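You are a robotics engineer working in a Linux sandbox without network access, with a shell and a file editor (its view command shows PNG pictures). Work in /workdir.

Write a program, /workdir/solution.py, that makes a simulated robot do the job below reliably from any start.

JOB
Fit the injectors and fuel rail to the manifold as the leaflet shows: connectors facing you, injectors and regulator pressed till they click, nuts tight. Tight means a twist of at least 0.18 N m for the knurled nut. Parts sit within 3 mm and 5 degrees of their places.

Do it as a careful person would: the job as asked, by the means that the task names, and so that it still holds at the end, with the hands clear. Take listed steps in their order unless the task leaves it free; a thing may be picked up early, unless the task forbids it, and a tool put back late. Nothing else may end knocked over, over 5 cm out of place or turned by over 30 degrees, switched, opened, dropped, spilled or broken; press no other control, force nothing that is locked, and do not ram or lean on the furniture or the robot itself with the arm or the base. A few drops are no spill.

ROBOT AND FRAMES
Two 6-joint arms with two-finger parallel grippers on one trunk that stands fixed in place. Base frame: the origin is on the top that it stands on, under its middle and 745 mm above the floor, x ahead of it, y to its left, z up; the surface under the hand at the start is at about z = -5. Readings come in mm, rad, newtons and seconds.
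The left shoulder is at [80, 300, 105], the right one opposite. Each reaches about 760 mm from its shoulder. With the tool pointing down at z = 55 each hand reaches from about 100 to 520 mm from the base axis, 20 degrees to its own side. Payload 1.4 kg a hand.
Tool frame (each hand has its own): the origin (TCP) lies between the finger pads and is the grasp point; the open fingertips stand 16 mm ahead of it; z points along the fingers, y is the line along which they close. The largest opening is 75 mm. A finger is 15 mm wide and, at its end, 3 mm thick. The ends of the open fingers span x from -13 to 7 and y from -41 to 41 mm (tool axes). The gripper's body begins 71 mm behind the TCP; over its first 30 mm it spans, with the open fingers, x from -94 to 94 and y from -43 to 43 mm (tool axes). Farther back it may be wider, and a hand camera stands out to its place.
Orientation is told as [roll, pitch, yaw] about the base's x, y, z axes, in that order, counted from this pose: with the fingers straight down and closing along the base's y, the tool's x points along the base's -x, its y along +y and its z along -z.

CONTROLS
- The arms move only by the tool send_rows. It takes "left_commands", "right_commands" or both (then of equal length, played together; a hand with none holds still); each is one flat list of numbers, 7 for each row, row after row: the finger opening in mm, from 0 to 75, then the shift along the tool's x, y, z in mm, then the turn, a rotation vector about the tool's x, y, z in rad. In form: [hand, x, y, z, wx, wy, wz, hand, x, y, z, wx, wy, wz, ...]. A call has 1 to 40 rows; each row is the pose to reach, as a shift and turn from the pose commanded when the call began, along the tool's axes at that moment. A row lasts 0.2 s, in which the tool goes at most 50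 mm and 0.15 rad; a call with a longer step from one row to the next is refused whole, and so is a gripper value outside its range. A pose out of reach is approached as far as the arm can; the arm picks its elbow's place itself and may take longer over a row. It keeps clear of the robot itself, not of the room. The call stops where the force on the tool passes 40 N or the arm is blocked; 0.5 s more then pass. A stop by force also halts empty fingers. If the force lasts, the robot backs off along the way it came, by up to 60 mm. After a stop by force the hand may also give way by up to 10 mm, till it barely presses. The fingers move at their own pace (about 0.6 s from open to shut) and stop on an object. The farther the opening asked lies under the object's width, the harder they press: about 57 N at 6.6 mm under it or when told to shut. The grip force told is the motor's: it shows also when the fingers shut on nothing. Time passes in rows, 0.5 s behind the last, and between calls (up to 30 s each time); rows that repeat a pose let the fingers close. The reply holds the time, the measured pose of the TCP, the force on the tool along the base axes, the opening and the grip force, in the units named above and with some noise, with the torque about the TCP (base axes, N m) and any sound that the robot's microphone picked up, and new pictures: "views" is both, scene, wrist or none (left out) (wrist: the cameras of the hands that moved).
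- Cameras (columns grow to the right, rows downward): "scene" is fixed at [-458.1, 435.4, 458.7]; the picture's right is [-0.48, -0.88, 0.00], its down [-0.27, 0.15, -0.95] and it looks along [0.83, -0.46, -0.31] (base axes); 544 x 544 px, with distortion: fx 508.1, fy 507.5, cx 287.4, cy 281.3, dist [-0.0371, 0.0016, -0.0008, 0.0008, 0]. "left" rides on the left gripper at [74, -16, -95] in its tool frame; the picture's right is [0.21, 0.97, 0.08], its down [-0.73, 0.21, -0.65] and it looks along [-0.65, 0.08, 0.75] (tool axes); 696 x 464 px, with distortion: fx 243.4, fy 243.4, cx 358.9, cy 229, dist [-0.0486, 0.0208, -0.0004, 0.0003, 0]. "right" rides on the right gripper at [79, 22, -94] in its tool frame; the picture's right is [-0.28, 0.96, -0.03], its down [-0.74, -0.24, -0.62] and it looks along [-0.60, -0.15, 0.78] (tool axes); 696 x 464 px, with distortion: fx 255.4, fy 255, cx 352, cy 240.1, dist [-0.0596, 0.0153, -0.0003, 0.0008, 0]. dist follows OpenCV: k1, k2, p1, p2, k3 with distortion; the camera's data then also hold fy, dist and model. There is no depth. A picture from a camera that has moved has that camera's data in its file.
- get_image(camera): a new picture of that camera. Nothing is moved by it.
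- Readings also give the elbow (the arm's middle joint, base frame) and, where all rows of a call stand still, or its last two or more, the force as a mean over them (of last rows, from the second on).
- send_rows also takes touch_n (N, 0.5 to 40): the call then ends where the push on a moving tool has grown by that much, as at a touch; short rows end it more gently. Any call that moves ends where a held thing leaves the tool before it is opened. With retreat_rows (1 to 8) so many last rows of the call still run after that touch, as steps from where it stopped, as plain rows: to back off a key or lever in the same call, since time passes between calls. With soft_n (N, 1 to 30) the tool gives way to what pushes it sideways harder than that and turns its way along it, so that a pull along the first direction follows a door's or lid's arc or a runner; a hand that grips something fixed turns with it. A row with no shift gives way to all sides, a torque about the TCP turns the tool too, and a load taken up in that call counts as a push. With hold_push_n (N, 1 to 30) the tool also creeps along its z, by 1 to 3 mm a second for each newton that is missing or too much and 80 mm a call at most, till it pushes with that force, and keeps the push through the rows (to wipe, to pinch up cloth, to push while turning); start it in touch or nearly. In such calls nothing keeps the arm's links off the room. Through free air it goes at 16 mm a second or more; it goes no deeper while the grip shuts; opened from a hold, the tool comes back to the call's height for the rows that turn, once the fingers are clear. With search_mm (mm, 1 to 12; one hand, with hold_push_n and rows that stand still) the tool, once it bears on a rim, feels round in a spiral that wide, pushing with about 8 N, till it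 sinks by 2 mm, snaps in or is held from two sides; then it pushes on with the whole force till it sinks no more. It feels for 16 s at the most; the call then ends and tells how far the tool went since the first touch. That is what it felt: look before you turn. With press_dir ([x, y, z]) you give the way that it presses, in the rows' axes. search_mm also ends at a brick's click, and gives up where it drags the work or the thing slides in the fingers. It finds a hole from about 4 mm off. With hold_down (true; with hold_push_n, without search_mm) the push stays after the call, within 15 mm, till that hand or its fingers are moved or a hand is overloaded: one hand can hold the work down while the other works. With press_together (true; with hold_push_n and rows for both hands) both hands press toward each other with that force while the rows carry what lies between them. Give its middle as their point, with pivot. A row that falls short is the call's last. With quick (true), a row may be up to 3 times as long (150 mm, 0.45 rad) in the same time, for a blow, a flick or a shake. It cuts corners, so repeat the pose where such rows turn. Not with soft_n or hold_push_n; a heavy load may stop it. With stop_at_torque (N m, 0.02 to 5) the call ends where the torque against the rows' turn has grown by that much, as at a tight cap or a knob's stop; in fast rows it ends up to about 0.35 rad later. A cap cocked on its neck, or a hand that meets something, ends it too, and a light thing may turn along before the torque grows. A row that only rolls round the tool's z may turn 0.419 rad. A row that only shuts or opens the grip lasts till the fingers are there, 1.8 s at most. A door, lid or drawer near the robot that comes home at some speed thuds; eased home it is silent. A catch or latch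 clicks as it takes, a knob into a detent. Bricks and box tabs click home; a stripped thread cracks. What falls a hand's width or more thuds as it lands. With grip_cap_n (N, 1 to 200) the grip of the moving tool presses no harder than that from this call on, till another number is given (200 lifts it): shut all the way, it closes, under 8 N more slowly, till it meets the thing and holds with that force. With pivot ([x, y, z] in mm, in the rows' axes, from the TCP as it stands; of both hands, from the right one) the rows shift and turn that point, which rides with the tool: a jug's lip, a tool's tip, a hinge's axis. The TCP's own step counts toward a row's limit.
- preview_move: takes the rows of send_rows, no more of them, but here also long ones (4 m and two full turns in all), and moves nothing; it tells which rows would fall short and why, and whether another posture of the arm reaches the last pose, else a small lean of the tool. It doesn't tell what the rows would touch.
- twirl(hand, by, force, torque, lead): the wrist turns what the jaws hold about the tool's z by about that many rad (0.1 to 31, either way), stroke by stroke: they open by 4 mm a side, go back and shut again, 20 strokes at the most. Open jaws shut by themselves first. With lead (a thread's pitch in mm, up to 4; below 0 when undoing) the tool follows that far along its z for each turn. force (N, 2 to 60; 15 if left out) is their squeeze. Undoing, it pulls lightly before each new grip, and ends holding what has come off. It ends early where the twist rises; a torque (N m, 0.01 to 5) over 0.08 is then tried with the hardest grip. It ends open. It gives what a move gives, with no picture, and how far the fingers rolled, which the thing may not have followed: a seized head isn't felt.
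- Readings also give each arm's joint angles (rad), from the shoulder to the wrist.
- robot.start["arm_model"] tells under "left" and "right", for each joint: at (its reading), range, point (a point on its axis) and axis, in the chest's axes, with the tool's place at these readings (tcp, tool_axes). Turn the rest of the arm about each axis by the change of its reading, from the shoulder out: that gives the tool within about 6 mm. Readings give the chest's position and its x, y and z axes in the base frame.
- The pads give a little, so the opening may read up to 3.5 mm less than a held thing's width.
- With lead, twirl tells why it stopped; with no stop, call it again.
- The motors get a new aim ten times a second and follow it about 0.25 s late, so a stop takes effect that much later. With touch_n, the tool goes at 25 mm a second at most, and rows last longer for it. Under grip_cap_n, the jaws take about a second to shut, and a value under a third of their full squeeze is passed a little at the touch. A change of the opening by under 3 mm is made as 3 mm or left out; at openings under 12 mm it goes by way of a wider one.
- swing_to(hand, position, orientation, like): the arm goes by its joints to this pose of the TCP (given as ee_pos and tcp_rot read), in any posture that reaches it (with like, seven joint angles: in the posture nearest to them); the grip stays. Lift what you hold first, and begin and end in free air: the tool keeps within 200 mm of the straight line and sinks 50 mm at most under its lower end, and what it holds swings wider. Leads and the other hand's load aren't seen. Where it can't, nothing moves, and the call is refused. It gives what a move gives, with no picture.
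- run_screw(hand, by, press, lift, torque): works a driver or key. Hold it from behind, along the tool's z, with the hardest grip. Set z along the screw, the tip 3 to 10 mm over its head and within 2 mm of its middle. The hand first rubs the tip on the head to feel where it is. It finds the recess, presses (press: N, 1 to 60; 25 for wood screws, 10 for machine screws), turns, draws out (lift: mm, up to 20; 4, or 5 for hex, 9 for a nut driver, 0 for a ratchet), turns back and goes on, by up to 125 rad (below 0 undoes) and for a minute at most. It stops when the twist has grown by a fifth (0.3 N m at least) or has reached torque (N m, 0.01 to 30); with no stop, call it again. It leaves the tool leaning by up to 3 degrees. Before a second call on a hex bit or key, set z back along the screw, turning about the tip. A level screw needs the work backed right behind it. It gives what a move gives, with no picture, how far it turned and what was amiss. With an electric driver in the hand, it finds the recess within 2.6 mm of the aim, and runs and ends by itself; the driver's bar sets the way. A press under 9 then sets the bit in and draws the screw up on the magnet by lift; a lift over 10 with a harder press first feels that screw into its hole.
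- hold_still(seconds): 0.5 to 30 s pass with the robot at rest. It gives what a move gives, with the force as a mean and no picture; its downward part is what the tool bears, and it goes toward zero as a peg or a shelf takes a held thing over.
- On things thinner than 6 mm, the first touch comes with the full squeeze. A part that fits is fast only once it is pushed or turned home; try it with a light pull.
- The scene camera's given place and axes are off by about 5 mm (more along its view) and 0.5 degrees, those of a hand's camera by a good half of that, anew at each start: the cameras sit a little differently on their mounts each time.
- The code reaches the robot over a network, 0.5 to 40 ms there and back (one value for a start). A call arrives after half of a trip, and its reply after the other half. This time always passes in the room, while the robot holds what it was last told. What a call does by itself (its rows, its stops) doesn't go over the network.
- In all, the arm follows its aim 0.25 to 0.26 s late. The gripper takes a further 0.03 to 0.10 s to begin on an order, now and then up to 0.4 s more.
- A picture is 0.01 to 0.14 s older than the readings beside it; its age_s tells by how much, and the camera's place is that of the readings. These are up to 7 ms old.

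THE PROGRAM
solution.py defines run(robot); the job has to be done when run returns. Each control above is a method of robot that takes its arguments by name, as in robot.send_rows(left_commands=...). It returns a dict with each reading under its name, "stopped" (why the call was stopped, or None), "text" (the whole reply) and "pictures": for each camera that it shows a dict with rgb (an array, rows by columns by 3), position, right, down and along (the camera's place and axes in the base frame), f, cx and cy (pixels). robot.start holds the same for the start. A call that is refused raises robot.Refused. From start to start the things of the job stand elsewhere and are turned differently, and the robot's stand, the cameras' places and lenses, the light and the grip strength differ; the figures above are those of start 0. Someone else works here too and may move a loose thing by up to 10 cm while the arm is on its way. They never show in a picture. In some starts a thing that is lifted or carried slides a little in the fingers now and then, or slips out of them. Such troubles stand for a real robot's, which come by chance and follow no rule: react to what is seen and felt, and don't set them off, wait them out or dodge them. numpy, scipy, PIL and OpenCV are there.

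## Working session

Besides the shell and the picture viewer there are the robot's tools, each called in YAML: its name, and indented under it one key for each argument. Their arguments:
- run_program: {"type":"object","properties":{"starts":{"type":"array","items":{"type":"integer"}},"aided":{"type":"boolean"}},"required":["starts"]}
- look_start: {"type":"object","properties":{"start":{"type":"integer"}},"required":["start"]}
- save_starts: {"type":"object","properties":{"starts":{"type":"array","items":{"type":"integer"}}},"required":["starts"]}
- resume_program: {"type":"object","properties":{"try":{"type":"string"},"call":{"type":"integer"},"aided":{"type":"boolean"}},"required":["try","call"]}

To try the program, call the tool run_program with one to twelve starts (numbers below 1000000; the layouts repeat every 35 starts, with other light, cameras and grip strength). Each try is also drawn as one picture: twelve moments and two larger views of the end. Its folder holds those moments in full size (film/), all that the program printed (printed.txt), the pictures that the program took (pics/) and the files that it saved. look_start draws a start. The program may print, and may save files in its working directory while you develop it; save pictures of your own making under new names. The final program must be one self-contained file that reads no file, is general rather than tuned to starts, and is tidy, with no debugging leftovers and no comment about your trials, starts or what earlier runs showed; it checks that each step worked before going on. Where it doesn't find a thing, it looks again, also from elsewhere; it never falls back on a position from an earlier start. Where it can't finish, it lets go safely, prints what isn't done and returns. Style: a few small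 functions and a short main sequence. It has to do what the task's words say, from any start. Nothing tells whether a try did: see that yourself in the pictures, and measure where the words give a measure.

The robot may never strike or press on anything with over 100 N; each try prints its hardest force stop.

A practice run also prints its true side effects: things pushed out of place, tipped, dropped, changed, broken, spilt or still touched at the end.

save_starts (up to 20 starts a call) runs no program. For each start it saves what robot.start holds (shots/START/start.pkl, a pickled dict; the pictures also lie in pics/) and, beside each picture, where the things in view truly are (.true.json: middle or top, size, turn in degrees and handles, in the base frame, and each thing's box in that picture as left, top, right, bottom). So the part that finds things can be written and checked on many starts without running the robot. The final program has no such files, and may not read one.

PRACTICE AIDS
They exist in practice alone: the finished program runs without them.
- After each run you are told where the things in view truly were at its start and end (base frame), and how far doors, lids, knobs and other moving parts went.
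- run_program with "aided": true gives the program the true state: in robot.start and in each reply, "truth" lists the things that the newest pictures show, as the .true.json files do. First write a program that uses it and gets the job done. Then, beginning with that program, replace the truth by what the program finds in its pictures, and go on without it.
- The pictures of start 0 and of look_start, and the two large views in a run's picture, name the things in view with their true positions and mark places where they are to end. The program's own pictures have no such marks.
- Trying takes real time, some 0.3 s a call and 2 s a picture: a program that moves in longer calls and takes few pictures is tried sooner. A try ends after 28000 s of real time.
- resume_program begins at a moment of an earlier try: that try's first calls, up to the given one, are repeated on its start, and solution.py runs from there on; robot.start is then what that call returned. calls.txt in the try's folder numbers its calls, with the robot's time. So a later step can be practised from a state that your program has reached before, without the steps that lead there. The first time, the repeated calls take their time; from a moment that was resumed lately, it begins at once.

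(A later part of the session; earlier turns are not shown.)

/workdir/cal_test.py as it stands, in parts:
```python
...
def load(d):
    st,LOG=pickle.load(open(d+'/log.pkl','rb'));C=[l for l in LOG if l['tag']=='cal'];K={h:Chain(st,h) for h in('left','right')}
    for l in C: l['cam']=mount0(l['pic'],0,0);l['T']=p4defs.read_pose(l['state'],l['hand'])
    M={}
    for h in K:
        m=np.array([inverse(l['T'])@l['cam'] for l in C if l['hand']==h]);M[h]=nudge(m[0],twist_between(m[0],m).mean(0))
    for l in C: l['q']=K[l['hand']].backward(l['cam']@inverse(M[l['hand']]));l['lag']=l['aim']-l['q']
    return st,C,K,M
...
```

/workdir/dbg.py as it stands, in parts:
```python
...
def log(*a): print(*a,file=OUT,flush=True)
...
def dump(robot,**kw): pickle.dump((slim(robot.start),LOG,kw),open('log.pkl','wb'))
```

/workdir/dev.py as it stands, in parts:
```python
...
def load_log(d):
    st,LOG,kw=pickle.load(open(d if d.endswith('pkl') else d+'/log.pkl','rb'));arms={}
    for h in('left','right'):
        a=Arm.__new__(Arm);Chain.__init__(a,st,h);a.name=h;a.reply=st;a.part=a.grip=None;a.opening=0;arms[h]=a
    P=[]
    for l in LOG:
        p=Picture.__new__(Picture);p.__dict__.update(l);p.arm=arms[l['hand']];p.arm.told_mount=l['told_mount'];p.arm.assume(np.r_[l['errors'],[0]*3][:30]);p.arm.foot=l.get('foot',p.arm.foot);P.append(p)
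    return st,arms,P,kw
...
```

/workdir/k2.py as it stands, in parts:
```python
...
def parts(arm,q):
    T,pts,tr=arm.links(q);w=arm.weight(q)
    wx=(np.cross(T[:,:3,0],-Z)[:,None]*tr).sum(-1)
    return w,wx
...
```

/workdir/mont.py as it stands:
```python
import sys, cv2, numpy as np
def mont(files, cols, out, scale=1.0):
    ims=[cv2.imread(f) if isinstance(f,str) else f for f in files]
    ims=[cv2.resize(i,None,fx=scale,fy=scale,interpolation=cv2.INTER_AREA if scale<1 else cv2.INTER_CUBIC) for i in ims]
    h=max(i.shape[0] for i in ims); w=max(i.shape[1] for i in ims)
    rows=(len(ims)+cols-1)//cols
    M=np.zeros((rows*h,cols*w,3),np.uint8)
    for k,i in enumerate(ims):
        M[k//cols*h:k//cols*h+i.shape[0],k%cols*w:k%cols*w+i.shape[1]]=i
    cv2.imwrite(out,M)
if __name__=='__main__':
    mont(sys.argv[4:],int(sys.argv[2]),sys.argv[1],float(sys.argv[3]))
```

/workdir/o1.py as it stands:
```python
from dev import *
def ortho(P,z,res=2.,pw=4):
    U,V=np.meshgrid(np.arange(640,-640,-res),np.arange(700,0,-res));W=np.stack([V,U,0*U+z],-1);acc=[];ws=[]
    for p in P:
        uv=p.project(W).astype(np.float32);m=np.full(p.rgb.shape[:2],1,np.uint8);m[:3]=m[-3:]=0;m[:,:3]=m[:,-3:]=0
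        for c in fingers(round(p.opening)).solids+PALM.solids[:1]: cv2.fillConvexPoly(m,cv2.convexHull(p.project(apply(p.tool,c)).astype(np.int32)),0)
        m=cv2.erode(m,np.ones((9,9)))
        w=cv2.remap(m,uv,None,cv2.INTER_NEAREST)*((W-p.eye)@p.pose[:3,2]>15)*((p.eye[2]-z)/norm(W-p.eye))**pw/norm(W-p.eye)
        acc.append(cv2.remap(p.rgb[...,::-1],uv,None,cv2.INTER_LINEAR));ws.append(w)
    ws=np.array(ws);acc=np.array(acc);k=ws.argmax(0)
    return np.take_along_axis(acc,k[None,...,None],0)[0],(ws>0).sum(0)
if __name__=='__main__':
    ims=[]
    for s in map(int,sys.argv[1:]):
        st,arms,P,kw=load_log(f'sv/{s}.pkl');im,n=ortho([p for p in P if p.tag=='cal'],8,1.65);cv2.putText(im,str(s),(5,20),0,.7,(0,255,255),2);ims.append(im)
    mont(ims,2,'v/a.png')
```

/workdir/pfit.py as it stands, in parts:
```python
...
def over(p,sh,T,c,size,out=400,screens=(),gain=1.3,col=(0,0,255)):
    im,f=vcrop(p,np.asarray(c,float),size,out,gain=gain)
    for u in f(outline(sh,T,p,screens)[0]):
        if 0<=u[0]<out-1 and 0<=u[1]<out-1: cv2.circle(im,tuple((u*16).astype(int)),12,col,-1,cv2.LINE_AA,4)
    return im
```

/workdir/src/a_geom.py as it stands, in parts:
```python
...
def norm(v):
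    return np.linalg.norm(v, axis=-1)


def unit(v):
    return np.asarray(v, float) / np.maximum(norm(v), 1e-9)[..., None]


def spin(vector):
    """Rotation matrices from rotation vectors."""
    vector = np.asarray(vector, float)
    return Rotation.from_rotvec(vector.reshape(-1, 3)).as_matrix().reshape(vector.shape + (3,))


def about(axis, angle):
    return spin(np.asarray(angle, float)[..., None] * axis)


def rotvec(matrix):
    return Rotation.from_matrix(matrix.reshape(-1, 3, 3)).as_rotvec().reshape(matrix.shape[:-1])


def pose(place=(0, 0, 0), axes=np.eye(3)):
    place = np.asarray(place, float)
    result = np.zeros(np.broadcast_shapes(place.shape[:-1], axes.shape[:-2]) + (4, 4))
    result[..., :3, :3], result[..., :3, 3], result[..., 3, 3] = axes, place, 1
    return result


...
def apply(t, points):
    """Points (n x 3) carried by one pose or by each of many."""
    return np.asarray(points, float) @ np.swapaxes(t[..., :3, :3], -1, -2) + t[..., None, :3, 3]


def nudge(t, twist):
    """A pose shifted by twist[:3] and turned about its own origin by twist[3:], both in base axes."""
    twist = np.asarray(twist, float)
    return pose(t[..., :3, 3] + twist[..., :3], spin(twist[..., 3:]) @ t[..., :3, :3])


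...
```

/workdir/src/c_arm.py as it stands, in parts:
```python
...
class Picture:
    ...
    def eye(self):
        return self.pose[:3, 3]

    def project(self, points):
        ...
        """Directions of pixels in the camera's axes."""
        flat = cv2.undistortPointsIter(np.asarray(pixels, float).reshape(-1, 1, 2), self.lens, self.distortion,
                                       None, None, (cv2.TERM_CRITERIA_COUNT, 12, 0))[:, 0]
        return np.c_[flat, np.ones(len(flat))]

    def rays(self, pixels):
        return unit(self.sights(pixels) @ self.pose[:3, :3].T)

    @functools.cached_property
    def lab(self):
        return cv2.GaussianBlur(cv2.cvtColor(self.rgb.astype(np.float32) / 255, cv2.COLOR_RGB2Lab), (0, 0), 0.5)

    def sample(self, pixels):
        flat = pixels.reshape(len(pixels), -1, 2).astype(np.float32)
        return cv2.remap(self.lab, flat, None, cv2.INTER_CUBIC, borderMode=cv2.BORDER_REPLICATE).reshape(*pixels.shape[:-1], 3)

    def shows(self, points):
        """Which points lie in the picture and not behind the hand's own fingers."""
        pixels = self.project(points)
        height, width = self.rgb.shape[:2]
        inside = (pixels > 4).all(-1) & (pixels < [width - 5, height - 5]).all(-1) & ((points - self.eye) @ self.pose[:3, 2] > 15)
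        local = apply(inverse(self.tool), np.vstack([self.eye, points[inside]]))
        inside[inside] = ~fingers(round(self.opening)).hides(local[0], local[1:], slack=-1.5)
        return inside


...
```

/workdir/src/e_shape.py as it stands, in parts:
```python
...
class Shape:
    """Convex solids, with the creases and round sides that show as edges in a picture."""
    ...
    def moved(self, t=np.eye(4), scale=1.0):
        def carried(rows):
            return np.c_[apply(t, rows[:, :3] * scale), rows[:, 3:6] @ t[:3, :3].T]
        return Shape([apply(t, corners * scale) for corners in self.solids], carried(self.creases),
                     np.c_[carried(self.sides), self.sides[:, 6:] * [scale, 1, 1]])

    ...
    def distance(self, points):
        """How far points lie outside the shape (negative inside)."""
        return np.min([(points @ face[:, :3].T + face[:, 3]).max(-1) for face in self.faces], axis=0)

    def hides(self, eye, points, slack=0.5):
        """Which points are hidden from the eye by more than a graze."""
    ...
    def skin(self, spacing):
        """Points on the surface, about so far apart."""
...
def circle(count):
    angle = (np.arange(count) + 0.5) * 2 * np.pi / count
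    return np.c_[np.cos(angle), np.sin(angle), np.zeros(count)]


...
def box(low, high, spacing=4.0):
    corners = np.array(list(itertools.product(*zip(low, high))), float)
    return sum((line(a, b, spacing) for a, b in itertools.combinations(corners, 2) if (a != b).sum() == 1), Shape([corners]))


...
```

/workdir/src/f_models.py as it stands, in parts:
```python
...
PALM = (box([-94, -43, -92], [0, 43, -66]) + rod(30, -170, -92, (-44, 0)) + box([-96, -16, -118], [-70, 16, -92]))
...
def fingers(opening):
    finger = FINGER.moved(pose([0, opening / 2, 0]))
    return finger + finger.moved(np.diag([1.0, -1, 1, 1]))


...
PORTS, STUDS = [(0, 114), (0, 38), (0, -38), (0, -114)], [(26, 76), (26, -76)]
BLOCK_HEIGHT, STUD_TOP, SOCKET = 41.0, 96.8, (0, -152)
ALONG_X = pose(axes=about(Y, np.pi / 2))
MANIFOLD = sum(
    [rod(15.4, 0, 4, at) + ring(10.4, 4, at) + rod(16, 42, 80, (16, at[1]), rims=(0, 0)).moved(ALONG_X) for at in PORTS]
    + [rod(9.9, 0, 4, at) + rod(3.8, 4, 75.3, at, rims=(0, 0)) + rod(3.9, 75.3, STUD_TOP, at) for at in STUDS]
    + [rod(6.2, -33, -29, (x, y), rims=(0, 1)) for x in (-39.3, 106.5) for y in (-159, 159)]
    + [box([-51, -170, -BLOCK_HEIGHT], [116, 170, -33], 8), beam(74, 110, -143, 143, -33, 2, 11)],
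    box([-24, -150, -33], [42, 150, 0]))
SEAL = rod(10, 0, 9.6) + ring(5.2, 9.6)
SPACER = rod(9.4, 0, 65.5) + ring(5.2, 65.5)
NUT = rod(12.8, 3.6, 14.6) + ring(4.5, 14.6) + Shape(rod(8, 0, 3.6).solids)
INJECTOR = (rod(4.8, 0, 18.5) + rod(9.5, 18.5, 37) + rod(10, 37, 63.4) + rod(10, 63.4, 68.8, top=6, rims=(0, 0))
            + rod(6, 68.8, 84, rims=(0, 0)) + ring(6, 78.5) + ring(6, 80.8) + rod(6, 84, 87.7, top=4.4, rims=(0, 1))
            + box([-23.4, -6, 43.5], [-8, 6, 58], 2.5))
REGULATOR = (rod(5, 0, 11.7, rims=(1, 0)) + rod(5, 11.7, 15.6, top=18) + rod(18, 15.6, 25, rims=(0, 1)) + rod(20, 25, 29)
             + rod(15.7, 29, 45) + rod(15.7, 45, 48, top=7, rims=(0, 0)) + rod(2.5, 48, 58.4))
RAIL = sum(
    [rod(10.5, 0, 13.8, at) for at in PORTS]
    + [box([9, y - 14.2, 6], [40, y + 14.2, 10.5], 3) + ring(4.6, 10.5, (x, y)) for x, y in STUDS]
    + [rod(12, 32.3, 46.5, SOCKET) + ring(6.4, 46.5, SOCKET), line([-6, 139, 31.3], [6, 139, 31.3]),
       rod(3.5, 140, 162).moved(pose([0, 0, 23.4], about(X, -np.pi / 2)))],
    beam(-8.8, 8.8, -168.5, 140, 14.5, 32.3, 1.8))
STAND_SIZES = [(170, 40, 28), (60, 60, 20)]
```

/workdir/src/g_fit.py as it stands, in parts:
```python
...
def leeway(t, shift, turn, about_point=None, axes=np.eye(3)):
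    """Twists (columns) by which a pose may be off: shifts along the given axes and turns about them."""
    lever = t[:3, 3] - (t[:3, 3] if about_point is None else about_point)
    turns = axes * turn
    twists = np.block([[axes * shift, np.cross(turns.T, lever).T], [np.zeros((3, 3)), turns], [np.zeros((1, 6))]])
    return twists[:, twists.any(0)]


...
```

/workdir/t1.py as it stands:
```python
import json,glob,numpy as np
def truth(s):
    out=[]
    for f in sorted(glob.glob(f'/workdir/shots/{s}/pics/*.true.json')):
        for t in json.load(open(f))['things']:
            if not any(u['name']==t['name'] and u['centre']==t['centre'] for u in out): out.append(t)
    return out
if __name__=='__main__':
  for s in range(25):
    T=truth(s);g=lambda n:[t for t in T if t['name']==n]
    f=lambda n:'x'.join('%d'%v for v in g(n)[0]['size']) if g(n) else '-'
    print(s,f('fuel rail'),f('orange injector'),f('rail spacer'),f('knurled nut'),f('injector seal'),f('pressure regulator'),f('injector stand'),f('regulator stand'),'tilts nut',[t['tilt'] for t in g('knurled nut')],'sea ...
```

View /workdir/v/a.png

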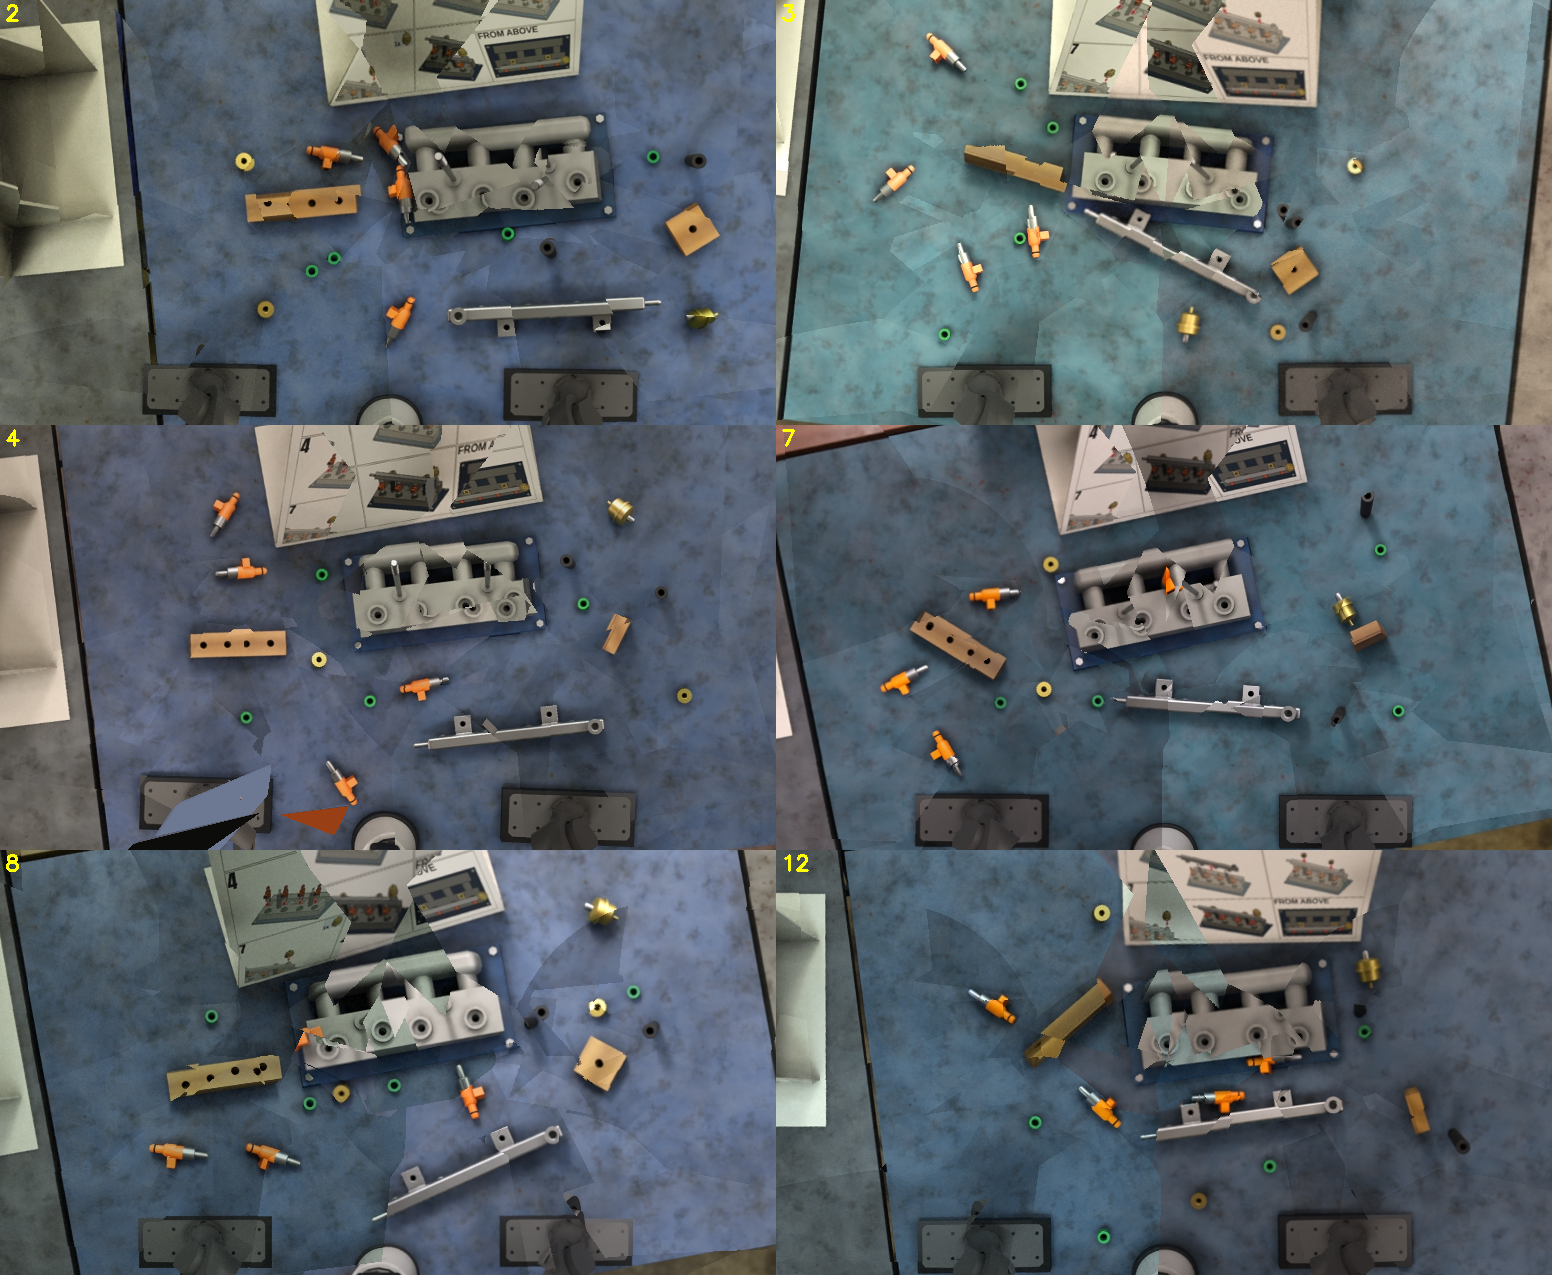

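```bash
cd /workdir && python - <<'EOF'
s=open('src/c_arm.py').read()
s=s.replace('''    def shows(self, points):''','''    @functools.cached_property
    def unhidden(self):
        """1 where the picture shows something other than its own hand."""
        mask = np.zeros(self.rgb.shape[:2], np.uint8)
        mask[5:-5, 5:-5] = 1
        for corners in fingers(round(self.opening)).solids + PALM.solids[:1]:
            cv2.fillConvexPoly(mask, cv2.convexHull(self.project(apply(self.tool, corners)).astype(np.int32)), 0)
        return cv2.erode(mask, np.ones((5, 5))).astype(np.float32)

    def read(self, layer, points):
        """A layer's values where the points show, and zero where they lie outside the picture."""
        pixels = np.where(((points - self.eye) @ self.pose[:3, 2] > 15)[..., None], self.project(points), -9)
        flat = pixels.reshape(len(pixels), -1, 2).astype(np.float32)
        return cv2.remap(layer, flat, None, cv2.INTER_LINEAR).reshape(points.shape[:-1] + layer.shape[2:])

    def shows(self, points):''')
open('src/c_arm.py','w').write(s)
EOF
cat > src/h_find.py <<'EOF'


# ---------------------------------------------------------------- finding things

def bench_grid(z, step=2.0):
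    return np.stack(np.meshgrid(np.arange(20, 740, step), np.arange(-640, 640, step), [z], indexing="ij"), -1)[:, :, 0]


def plan_view(pictures, layer, points, steep=3):
    """The mean of a layer of the pictures at the points; views from close above count most."""
    total, weights = 0, 1e-9
    for picture in pictures:
        away = norm(points - picture.eye)
        weight = picture.read(picture.unhidden, points) * np.maximum((picture.eye[2] - points[..., 2]) / away, 0.05) ** steep * (250 / away) ** 2
        total, weights = total + weight * picture.read(layer(picture), points), weights + weight
    return (total / (weights + 0.01)).astype(np.float32)


def summits(values, points, count, apart=5):
    """The points at which the values have their highest local maxima."""
    tops = np.argwhere(values >= cv2.dilate(values, np.ones((2 * apart + 1,) * 2)))
    tops = tops[np.argsort(-values[tuple(tops.T)])[:count]]
    return points[tuple(tops.T)]


def best_views(pictures, t, points, count, screens=()):
    """The pictures that show most of the points (in t's frame) from nearest."""
    points, merits = apply(t, points), []
    for picture in pictures:
        shown = picture.shows(points)
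        for screen in screens:
            shown &= ~screen.hides(picture.eye, points)
        merits.append((shown / np.maximum(norm(points - picture.eye), 150)).sum())
    return [pictures[k] for k in np.argsort(merits)[::-1][:count] if merits[k] > 0]


def holes(pictures, z, count):
    """The places at height z that look most like dark holes in something light."""
    grid = bench_grid(z)
    light = plan_view(pictures, lambda picture: picture.lab[..., 0].copy(), grid)
    depth = cv2.GaussianBlur(cv2.morphologyEx(light, cv2.MORPH_CLOSE, np.ones((1, 9))), (0, 0), 0.8)
    depth = np.minimum(depth, cv2.GaussianBlur(cv2.morphologyEx(light, cv2.MORPH_CLOSE, np.ones((9, 1))), (0, 0), 0.8))
    return summits(depth - cv2.GaussianBlur(light, (0, 0), 0.8), grid, count)


def facing(left, right, z):
    """An upright pose midway between two points, with y toward the first."""
    y = unit(left - right)
    return pose([*(left + right)[:2] / 2, z], np.c_[np.cross(y, Z), y, Z])


def find_manifold(pictures):
    """The manifold's pose and the scale of all parts."""
    spots, guesses = holes(pictures, BLOCK_HEIGHT - 2, 40), []
    for left, right in itertools.permutations(spots, 2):
        for i, j in itertools.combinations(range(4), 2):
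            scale = norm(left - right) / (PORTS[i][1] - PORTS[j][1])
            if abs(scale - 1) < 0.13 and unit(left - right)[1] > 0.3:
                t = facing(left, right, scale * BLOCK_HEIGHT) @ pose([0, -scale * (PORTS[i][1] + PORTS[j][1]) / 2, 0])
                miss = norm(apply(t, np.c_[PORTS, [-2] * 4] * scale)[:, None] - spots).min(1)
                guesses.append((np.minimum(miss, 6).sum(), t, scale))
    found = []
    for _, t, scale in sorted(guesses, key=lambda guess: guess[0]):
        if len(found) < 4 and all(norm(t[:3, 3] - other[:3, 3]) > 20 for other, _, _ in found):
            views = best_views(pictures, t, np.c_[PORTS, [0] * 4], 8)
            twists = np.c_[leeway(t, [2, 2, 1.5], [0.002, 0.002, 0.015]), [0, 0, 0, 0, 0, 0, 0.015]]
            t, support, growth = fit(MANIFOLD.moved(scale=scale), t, views, twists, tries=40)
            found.append((t, support, scale * growth))
    return max(found, key=lambda one: one[1], default=(None, 0, 1))


def find_rail(pictures, shape, scale, screens):
    spots, found = holes(pictures, 10.5 * scale, 40), []
    for left, right in itertools.permutations(spots, 2):
        if abs(norm(left - right) - 152 * scale) < 4:
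            t = facing(left, right, 0) @ pose([-26 * scale, 0, 0])
            views = best_views(pictures, t, np.c_[PORTS, [30] * 4], 6, screens)
            found.append(fit(shape, t, views, leeway(t, [2, 2, 2], [0.01, 0.04, 0.015]), screens, tries=24)[:2])
    return sorted(found, key=lambda one: -one[1])
EOF
cat > d1.py <<'EOF'
from dev import *
from t1 import truth
for s in map(int,sys.argv[1:]):
    st,arms,P,kw=load_log(f'sv/{s}.pkl');P=[p for p in P if p.tag=='cal'];t0=time.time()
    M,sup,sc=find_manifold(P);t1=time.time();tr=truth(s);rl=[t for t in tr if t['name']=='fuel rail'][0]
    r=find_rail(P,RAIL.moved(scale=sc),sc,[MANIFOLD.moved(M,sc)])
    print(s,'%.1f %.1fs'%(t1-t0,time.time()-t1),M[:3,3],np.degrees(rotvec(M[:3,:3])),'sup %.2f scale %.3f (%.3f) z/s %.1f'%(sup,sc,rl['size'][0]/330.8,M[2,3]/sc),'rail',r[0][0][:3,3],np.degrees(rotvec(r[0][0][:3,:3])),np.array([x[1] for x in r[:3]]),len(r),rl['centre'],rl['yaw'],flush=True)
EOF
(python d1.py 0 1 2 3 4 5 > v/r1.txt 2>&1 &) ; python d1.py 6 7 8 9 10 11 12; cat v/r1.txt
```

```text
6 2.6 2.9s [ 384.26 -112.33   42.84] [-0.   -0.07 11.  ] sup 0.44 scale 1.027 (1.025) z/s 41.7 rail [ 227.56 -184.17    0.67] [-0.06  0.86  0.58] [0.46 0.2  0.16] 16 [252.0, -177.0, 23.0] -88.0
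7 2.2 4.1s [375.59   0.23  39.66] [ 0.01 -0.08 11.81] sup 0.47 scale 0.950 (0.943) z/s 41.8 rail [237.53 -69.89   0.04] [-0.19  0.47 -4.4 ] [0.47 0.16 0.09] 28 [263.0, -73.0, 18.0] -94.0
8 2.2 2.7s [393.11 -27.48  44.34] [ 0.07 -0.09 10.27] sup 0.43 scale 1.057 (1.052) z/s 42.0 rail [ 167.57 -126.37    0.6 ] [-0.07  0.67 23.97] [0.48 0.14 0.09] 16 [189.0, -127.0, 25.0] -66.0
9 2.4 3.7s [394.25 -84.64  39.44] [ 0.05 -0.08 -8.05] sup 0.50 scale 0.932 (0.928) z/s 42.3 rail [143.87 -56.64   1.21] [ 0.01  0.73 11.88] [0.5  0.17 0.09] 22 [153.0, -58.0, 18.0] -79.0
10 2.3 4.1s [404.02 -65.81  44.83] [ 0.04 -0.13 13.11] sup 0.42 scale 1.074 (1.073) z/s 41.7 rail [268.12 -39.04   0.53] [ 0.13  0.2  11.67] [0.4  0.16 0.08] 26 [290.0, -40.0, 21.0] -78.0
11 2.4 3.3s [400.23  16.78  43.16] [ 0.02 -0.08  6.2 ] sup 0.48 scale 1.040 (1.037) z/s 41.5 rail [291.1    2.23   0.01] [-0.25  0.42  5.25] [0.45 0.19 0.1 ] 20 [297.0, -3.0, 16.0] -85.0
12 2.2 1.9s [ 384.13 -114.86   42.85] [ 0.09 -0.24  7.22] sup 0.45 scale 1.016 (1.016) z/s 42.2 rail [ 252.39 -123.23    0.8 ] [0.22 0.38 7.91] [0.46 0.16 0.08] 10 [272.0, -127.0, 15.0] -83.0
0 2.6 3.2s [402.11 -70.85  44.23] [ 0.13 -0.18  9.83] sup 0.45 scale 1.050 (1.049) z/s 42.1 rail [282.18 -75.93   0.62] [ 0.1   0.58 10.71] [0.42 0.19 0.13] 20 [306.0, -70.0, 20.0] -78.0
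1 2.4 4.5s [365.68 -38.23  43.49] [ 0.12 -0.2   9.99] sup 0.47 scale 1.044 (1.040) z/s 41.6 rail [229.89 -74.93   0.95] [0.12 0.59 8.14] [0.44 0.23 0.18] 28 [248.0, -72.0, 20.0] -80.0
2 2.4 2.9s [ 377.51 -195.21   43.69] [ 0.02 -0.22  5.68] sup 0.49 scale 1.038 (1.034) z/s 42.1 rail [ 191.44 -271.7     0.11] [  -1.57    0.01 -177.06] [0.39 0.12 0.1 ] 16 [190.0, -264.0, 22.0] 94.0
3 2.5 4.2s [382.88  -5.66  39.89] [-0.12 -0.23 -6.1 ] sup 0.51 scale 0.963 (0.961) z/s 41.4 rail [283.72 -13.93   1.11] [ -0.58  -2.69 -27.28] [0.47 0.27 0.24] 24 [297.0, -23.0, 19.0] -118.0
4 2.3 4.4s [391.7  -95.12  39.91] [-0.09 -0.05  6.82] sup 0.49 scale 0.940 (0.937) z/s 42.4 rail [ 191.49 -197.41    0.47] [-0.31  0.6   6.41] [0.5  0.16 0.08] 30 [206.0, -195.0, 13.0] -82.0
5 2.2 3.3s [382.77  92.68  45.09] [-0.08 -0.13 -9.82] sup 0.49 scale 1.073 (1.073) z/s 42.0 rail [244.87  94.03   0.39] [ -0.03   0.29 -13.47] [0.48 0.18 0.14] 22 [268.0, 82.0, 18.0] -104.0
```

```bash
cd /workdir && sed -i 's/BLOCK_HEIGHT, STUD_TOP, SOCKET = 41.0/BLOCK_HEIGHT, STUD_TOP, SOCKET = 41.5/' src/f_models.py && cat >> src/h_find.py <<'EOF'


def balance_colours(arms, pictures, manifold, scale):
    """Sets each camera's gains so that the block's top looks mid grey."""
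    spots = apply(manifold, scale * np.array([[x, y, 0] for x in (-15, 5, 33) for y in (-140, -100, -55, 0, 55, 100, 140)]))
    for arm in arms:
        seen = [p.read(p.rgb, spots[p.shows(spots) & (unit(p.eye - spots)[:, 2] > 0.5)].reshape(1, -1, 3))[0]
                for p in pictures if p.arm is arm and (p.shows(spots) & (unit(p.eye - spots)[:, 2] > 0.5)).any()]
        arm.gains = 170 / np.median(np.vstack(seen), axis=0)
EOF
cat > c1.py <<'EOF'
from dev import *
from o1 import ortho
ims=[]
for s in range(13):
    st,arms,P,kw=load_log(f'sv/{s}.pkl');P=[p for p in P if p.tag=='cal']
    if os.path.exists(f'sv/m{s}.pkl'): M,sc=pickle.load(open(f'sv/m{s}.pkl','rb'))
    else: M,sup,sc=find_manifold(P);pickle.dump((M,sc),open(f'sv/m{s}.pkl','wb'))
    balance_colours(arms.values(),P,M,sc);print(s,[a.gains for a in arms.values()])
    if s in(0,3,8,12,5,9):
        for p in P: p.rgb=np.clip(p.rgb*p.arm.gains,0,255).astype(np.uint8)
        im=ortho(P,8,1.65)[0];ims.append(im)
mont(ims,2,'v/a.png')
EOF
python c1.py
```

```text
0 [array([0.98, 1.03, 1.22]), array([1.01, 1.06, 1.2 ])]
1 [array([1.22, 1.28, 1.47]), array([1.14, 1.21, 1.33])]
2 [array([1.27, 1.27, 1.45]), array([1.25, 1.27, 1.42])]
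3 [array([0.92, 0.91, 1.06]), array([1.03, 1.1 , 1.27])]
4 [array([1.04, 1.09, 1.2 ]), array([1.15, 1.17, 1.3 ])]
5 [array([1.13, 1.09, 1.11]), array([1.78, 1.58, 1.56])]
6 [array([1.24, 1.21, 1.32]), array([1.3 , 1.35, 1.47])]
7 [array([1.13, 1.22, 1.28]), array([1.07, 1.13, 1.18])]
8 [array([1.26, 1.2 , 1.32]), array([0.92, 0.95, 0.99])]
9 [array([0.77, 0.83, 0.91]), array([0.83, 0.9 , 1.06])]
10 [array([1.08, 1.  , 1.13]), array([0.94, 0.98, 1.18])]
11 [array([1.03, 1.03, 1.25]), array([1.32, 1.4 , 1.81])]
12 [array([1.28, 1.16, 1.2 ]), array([1.28, 1.37, 1.47])]
```

View /workdir/v/a.png

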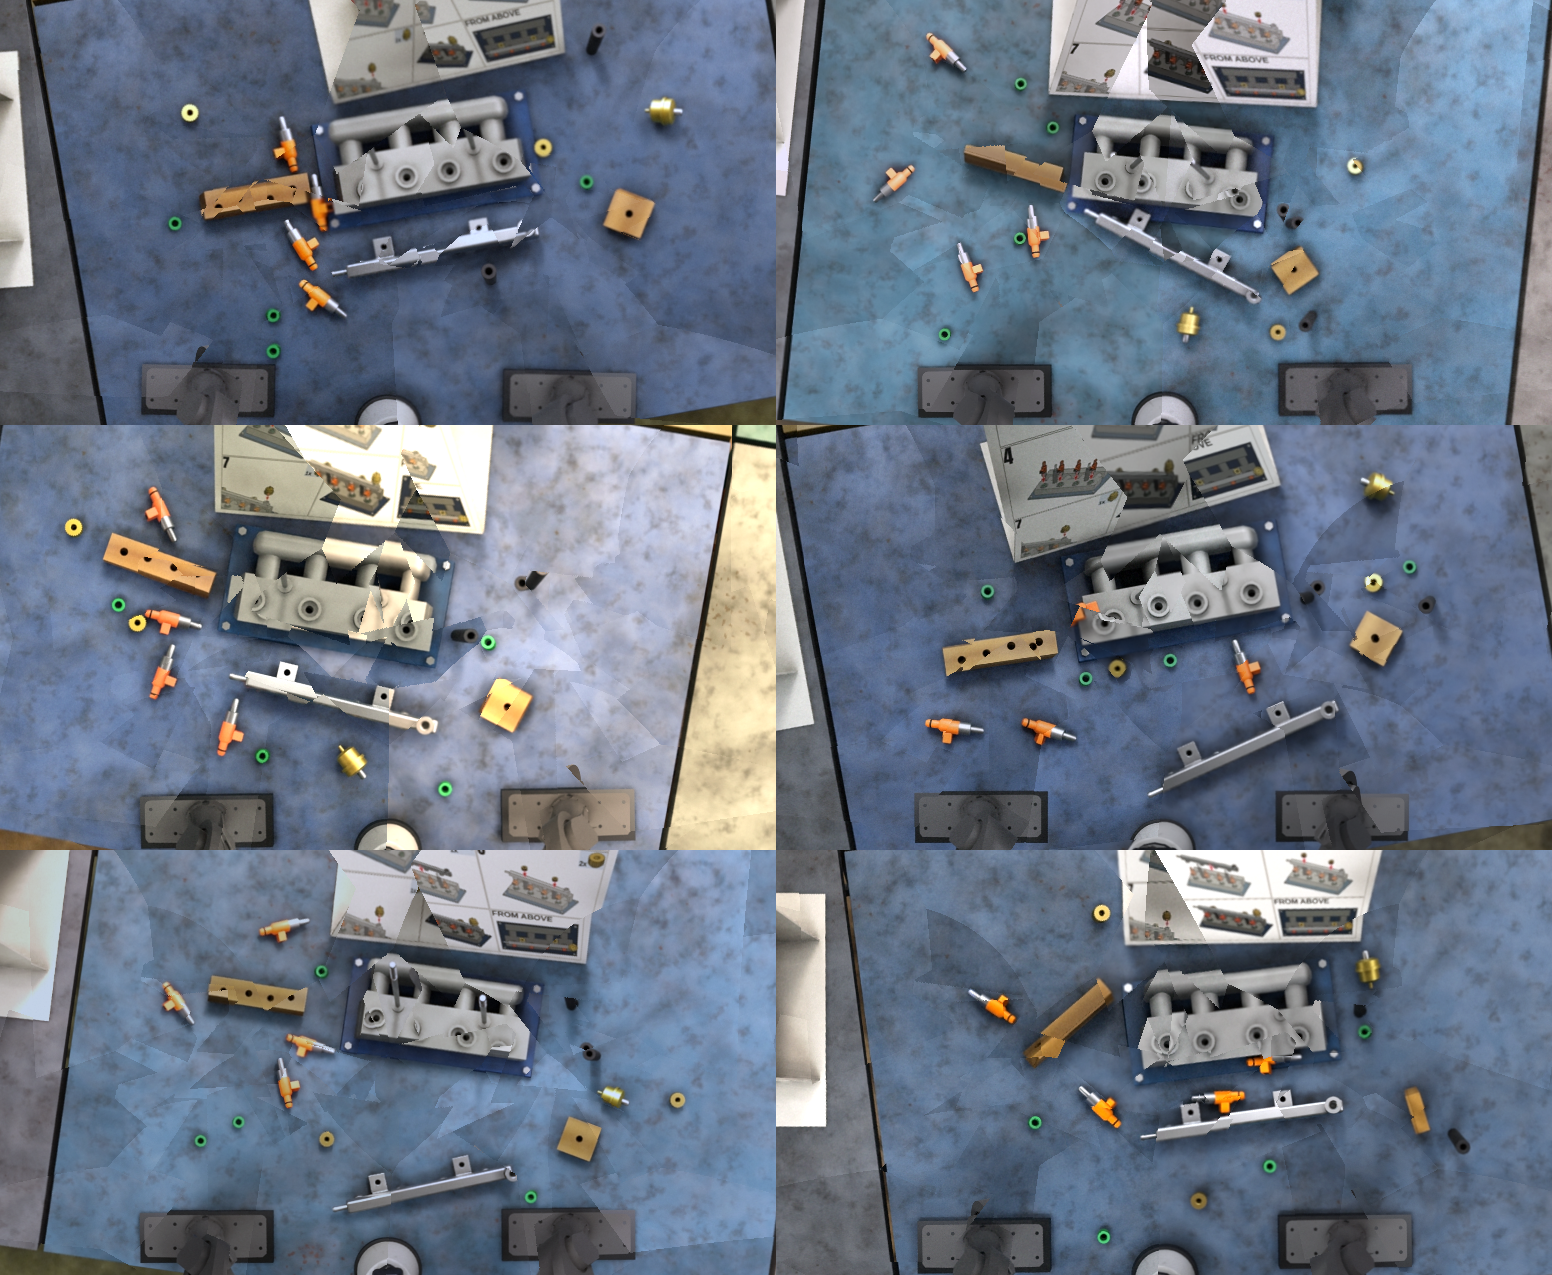

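```bash
cd /workdir && python - <<'EOF'
s=open('src/h_find.py').read()
s=s.replace("        arm.gains = 170 / np.median(np.vstack(seen), axis=0)\n","        grey = np.median(np.vstack(seen), axis=0)\n        arm.gains = (grey.mean() / grey).astype(np.float32)\n")
s=s.replace("so that the block's top looks mid grey","so that the block's top looks grey")
s+='''

def ramp(values, low, high):
    return np.clip((values - low) / (high - low), 0, 1)


@functools.lru_cache(maxsize=150)
def tint_layer(picture, tint):
    """The logarithm of how well each pixel has the tint."""
    rgb = cv2.GaussianBlur(picture.rgb * picture.arm.gains / 255, (0, 0), 0.8)
    light, red, yellow = cv2.split(cv2.cvtColor(np.minimum(rgb, 1), cv2.COLOR_RGB2Lab))
    if tint == "green":
        share = ramp(-red, 10, 18) * ramp(yellow, -2, 6) * ramp(yellow - red, 16, 28)
    elif tint == "dark":
        share = ramp(rgb[..., 2] / np.median(rgb[..., 2][picture.unhidden > 0]), 0.9, 0.6)
    else:
        share = ramp(yellow + red / 2, 4, 14) * ramp(red, -18, -10)
        share = np.maximum(share, ramp(picture.lab[..., 0], 85, 95)) if tint == "brass" else share
    return np.log(0.08 + 0.92 * share) - np.log(0.08)


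def tint_at(pictures, tint, points, steep=0):
    """From 0 to 1: whether all the pictures show the tint at the points."""
    return (np.exp(plan_view(pictures, lambda picture: tint_layer(picture, tint), points, steep)) - 1) * 0.08 / 0.92


class Kind:
    """A kind of thing: its shape, the tint of some of its solids, and the ways in which it rests on the bench."""

    def __init__(self, name, count, shape, tint, tilts, tinted=slice(None), round_=False):
        self.name, self.count, self.shape, self.tint, self.round = name, count, shape, tint, round_
        self.skin = shape.skin(2.5)
        self.radius = norm(self.skin - (self.skin.min(0) + self.skin.max(0)) / 2).max()
        coloured = Shape(shape.solids[tinted])
        spots = np.random.default_rng(0).uniform(self.skin.min(0) - 8, self.skin.max(0) + 8, (4000, 3))
        depth = coloured.distance(spots)
        self.inside, self.outside = spots[depth < -1][:40], spots[(depth > 3) & (depth < 7)][:40]
        self.middle = spots[depth < 0].mean(0)
        self.rests = [pose([0, 0, -(self.skin @ axes[2]).min()], axes) for axes in spin(np.reshape(tilts, (-1, 3)))]

    def likeness(self, poses, pictures):
        """How well the tint fills the thing at each pose, less how far it spills over."""
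        share = tint_at(pictures, self.tint, apply(poses, np.vstack([self.inside, self.outside])))
        return share[:, :len(self.inside)].mean(1) - 0.8 * share[:, len(self.inside):].mean(1)


def make_kinds(scale):
    quarter = np.pi / 2
    kinds = [Kind("seal", 4, SEAL.moved(scale=scale), "green", [0, 0, 0], round_=True),
             Kind("spacer", 2, SPACER.moved(scale=scale), "dark", [0, 0, 0], round_=True),
             Kind("injector", 4, INJECTOR.moved(scale=scale), "warm", [[quarter, 0, 0], [-quarter, 0, 0]], slice(2, None)),
             Kind("nut", 2, NUT.moved(scale=scale), "brass", [0, 0, 0], slice(1), round_=True),
             Kind("regulator", 1, REGULATOR.moved(scale=scale), "brass", [1.82, 0, 0], slice(1, None), round_=True),
             Kind("rail", 1, RAIL.moved(scale=scale), None, [0, 0, 0])]
    for name, size in STAND_SIZES.items():
        half = np.array(size) * scale / 2
        kinds.append(Kind(name, 1, box(-half, half), "warm", [[0, 0, 0], [quarter, 0, 0]]))
    return {kind.name: kind for kind in kinds}


def guess_poses(kind, spot, pictures, tumbled):
    """A few different poses near a spot that suit the tints in the pictures."""
    rng = np.random.default_rng(0)
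    poses = pose(axes=about(Z, rng.uniform(-np.pi, np.pi, 600))) @ np.array(kind.rests)[rng.integers(len(kind.rests), size=600)]
    free = np.array([1, 1, 0, 0, 0, 1.0])
    if tumbled:
        poses, free = pose(axes=Rotation.random(2500, random_state=rng).as_matrix()), np.ones(6)
    middles = poses @ pose(kind.middle)
    middles[:, :3, 3] += (spot + rng.normal(size=(len(poses), 3)) * (1 + kind.radius / 15) - middles[:, :3, 3]) * free[:3]
    likeness, chosen = kind.likeness(middles @ pose(-kind.middle), pictures), []
    for k in np.argsort(-likeness)[:200]:
        turns = [middles[k, :3, :3].T @ other[:3, :3] for other in chosen]
        if len(chosen) < (8 if tumbled else 4) and all(turn[2, 2] < 0.85 if kind.round else np.trace(turn) < 2.7 for turn in turns):
            chosen.append(middles[k])
    middles = np.array(chosen)
    for size in (1, 0.7, 0.5, 0.3):
        twists = rng.normal(size=(50, len(middles), 6)) * np.repeat([4, min(0.25, 6 / kind.radius)], 3) * free * size
        twists[0] = 0
        tried = nudge(middles, twists)
        likeness = kind.likeness((tried @ pose(-kind.middle)).reshape(-1, 4, 4), pictures).reshape(50, -1)
        middles = tried[likeness.argmax(0), np.arange(len(middles))]
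    return (middles @ pose(-kind.middle))[likeness.max(0) > max(0.7 * likeness.max(), 0.12)]


def sightings(kind, pictures, screens, tumbled=False, near=None):
    """Poses at which the pictures may show a thing of this kind, each with a merit from 0 to 1."""
    heights = (12, 26, 42, 58) if tumbled else {round(apply(rest, [kind.middle])[0, 2]) for rest in kind.rests}
    spots = []
    for z in heights:
        grid = bench_grid(z, 4.0)
        share = tint_at(pictures, kind.tint, grid, steep=2) * (Shape([s for screen in screens for s in screen.solids]).distance(grid) > 0)
        share = cv2.GaussianBlur(share.astype(np.float32), (0, 0), norm(kind.inside - kind.middle).mean() / 7)
        spots += list(summits(share, grid, kind.count + 7, 3))
    found = []
    for spot in spots:
        views = best_views(pictures, pose(spot), 12 * circle(4), 7, screens)
        if not views or tint_at(views, kind.tint, spot + 6 * circle(6)[None]).mean() < 0.2:
            continue
        for t in guess_poses(kind, spot, views, tumbled):
            middle = apply(t, [kind.middle])[0]
            swing = min(0.12, 3 / kind.radius)
            t, support, _ = fit(kind.shape, t, views, leeway(t, [2.5, 2.5, 2.5 if tumbled else 1], [swing if tumbled else 0.01] * 2 + [swing], middle), screens, 24, 6)
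            found.append((support, kind.likeness(t[None], views)[0], t))
    return sorted(found, key=lambda one: -one[0] * one[1])
'''
open('src/h_find.py','w').write(s)
s=open('src/f_models.py').read()
s=s.replace("STAND_SIZES = [(170, 40, 28), (60, 60, 20)]",'STAND_SIZES = {"injector stand": (170, 40, 28), "regulator stand": (60, 60, 20)}')
open('src/f_models.py','w').write(s)
EOF
cat > d2.py <<'EOF'
from dev import *
from t1 import truth
N={'seal':'injector seal','spacer':'rail spacer','injector':'orange injector','nut':'knurled nut','regulator':'pressure regulator','rail':'fuel rail'}
for s in map(int,sys.argv[1:]):
    st,arms,P,kw=load_log(f'sv/{s}.pkl');P=[p for p in P if p.tag=='cal'];M,sc=pickle.load(open(f'sv/m{s}.pkl','rb'));balance_colours(arms.values(),P,M,sc)
    K=make_kinds(sc);tr=truth(s);scr=[MANIFOLD.moved(M,sc)]
    for n,k in K.items():
      if n=='rail':continue
      for tum in([0,1] if n=='injector' else [0]):
        t0=time.time();f=sightings(k,P,scr,tum);out=[];seen=[]
        for sup,lk,t in f:
            c=apply(t,[(k.skin.min(0)+k.skin.max(0))/2])[0]
            if any(norm(c-o)<15 for o in seen):continue
            seen.append(c);ok=any(norm(c-u['centre'])<20 and u['name']==N.get(n,n) for u in tr)
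            out.append('%s%.2f/%.2f'%('+' if ok else '-',sup,lk))
        print(s,n[:12],'%.0fs'%(time.time()-t0),' '.join(out[:k.count+3]),flush=True)
EOF
(python d2.py 3 7 > v/r1.txt 2>&1 &) ; python d2.py 0 9; sleep 15; cat v/r1.txt
```

```text
0 seal 1s +0.66/0.74 +0.57/0.80 +0.60/0.72 +0.59/0.71
0 spacer 2s -0.08/0.42 -0.07/0.48 -0.09/0.34 -0.04/0.36 -0.05/0.32
0 injector 5s +0.39/0.78 +0.38/0.79 +0.41/0.64 -0.13/0.64 -0.12/0.54 -0.12/0.54 -0.10/0.63
0 injector 38s +0.39/0.78 +0.38/0.79 +0.43/0.65 +0.20/0.73 -0.17/0.72 -0.15/0.75 +0.18/0.61
0 nut 1s -0.18/0.53 -0.14/0.60 -0.15/0.49 -0.13/0.56 -0.14/0.51
0 regulator 3s -0.09/0.64 -0.09/0.58 -0.09/0.58 -0.10/0.51
0 injector sta 4s +0.54/0.51 -0.19/0.47 -0.17/0.40 -0.10/0.50
0 regulator st 4s +0.62/0.65 -0.28/0.39 -0.25/0.40 -0.18/0.47
9 seal 1s +0.74/0.83 +0.72/0.82 +0.67/0.86 +0.55/0.79
9 spacer 1s -0.18/0.48 -0.15/0.52 -0.11/0.44 -0.10/0.35 -0.06/0.32
9 injector 5s +0.44/0.82 +0.45/0.79 -0.13/0.65 -0.14/0.52 -0.11/0.57 -0.11/0.56 -0.11/0.54
9 injector 35s +0.47/0.80 +0.44/0.83 +0.41/0.75 +0.20/0.75 +0.22/0.69 -0.17/0.73 -0.17/0.73
9 nut 1s -0.25/0.60 -0.19/0.60 -0.12/0.55 -0.12/0.53 -0.12/0.53
9 regulator 3s -0.10/0.65 -0.09/0.59 -0.09/0.61 -0.09/0.60
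9 injector sta 4s +0.64/0.63 -0.22/0.42 -0.22/0.38 -0.09/0.32
9 regulator st 4s +0.61/0.68 -0.28/0.50 -0.25/0.45 -0.20/0.53
3 seal 1s +0.69/0.77 +0.66/0.75 +0.68/0.71 +0.67/0.70
3 spacer 2s -0.12/0.50 -0.09/0.39 -0.09/0.33 -0.06/0.32 -0.06/0.28
3 injector 10s +0.46/0.81 +0.47/0.76 +0.43/0.82 -0.22/0.70 -0.18/0.63 -0.14/0.66 -0.12/0.73
3 injector 37s +0.48/0.78 +0.46/0.81 +0.43/0.82 +0.46/0.69 -0.29/0.63 -0.20/0.76 -0.19/0.75
3 nut 1s -0.23/0.56 -0.18/0.63 -0.17/0.61 -0.14/0.51 -0.13/0.53
3 regulator 3s -0.36/0.86 -0.16/0.67 -0.10/0.68 -0.10/0.65
3 injector sta 5s +0.68/0.58 -0.20/0.37 -0.18/0.30 -0.08/0.39
3 regulator st 4s -0.55/0.69 -0.22/0.56 -0.16/0.57 -0.15/0.52
7 seal 1s +0.65/0.69 +0.60/0.71 +0.59/0.68 +0.56/0.67
7 spacer 1s -0.10/0.53 -0.12/0.37 -0.08/0.39 -0.04/0.38 -0.07/0.23
7 injector 5s +0.45/0.79 +0.44/0.78 +0.41/0.78 +0.11/0.71 +0.10/0.72 -0.10/0.61 -0.11/0.53
7 injector 35s +0.45/0.77 +0.44/0.78 +0.41/0.78 -0.17/0.73 -0.20/0.64 -0.18/0.67 +0.15/0.77
7 nut 1s -0.17/0.60 -0.15/0.62 -0.14/0.60 -0.15/0.53 -0.11/0.60
7 regulator 3s +0.41/0.81 -0.08/0.64 -0.09/0.51 -0.09/0.48
7 injector sta 4s +0.61/0.66 -0.18/0.33 -0.06/0.31 -0.06/0.33
7 regulator st 4s -0.31/0.49 -0.27/0.48 -0.18/0.43 -0.17/0.41
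```

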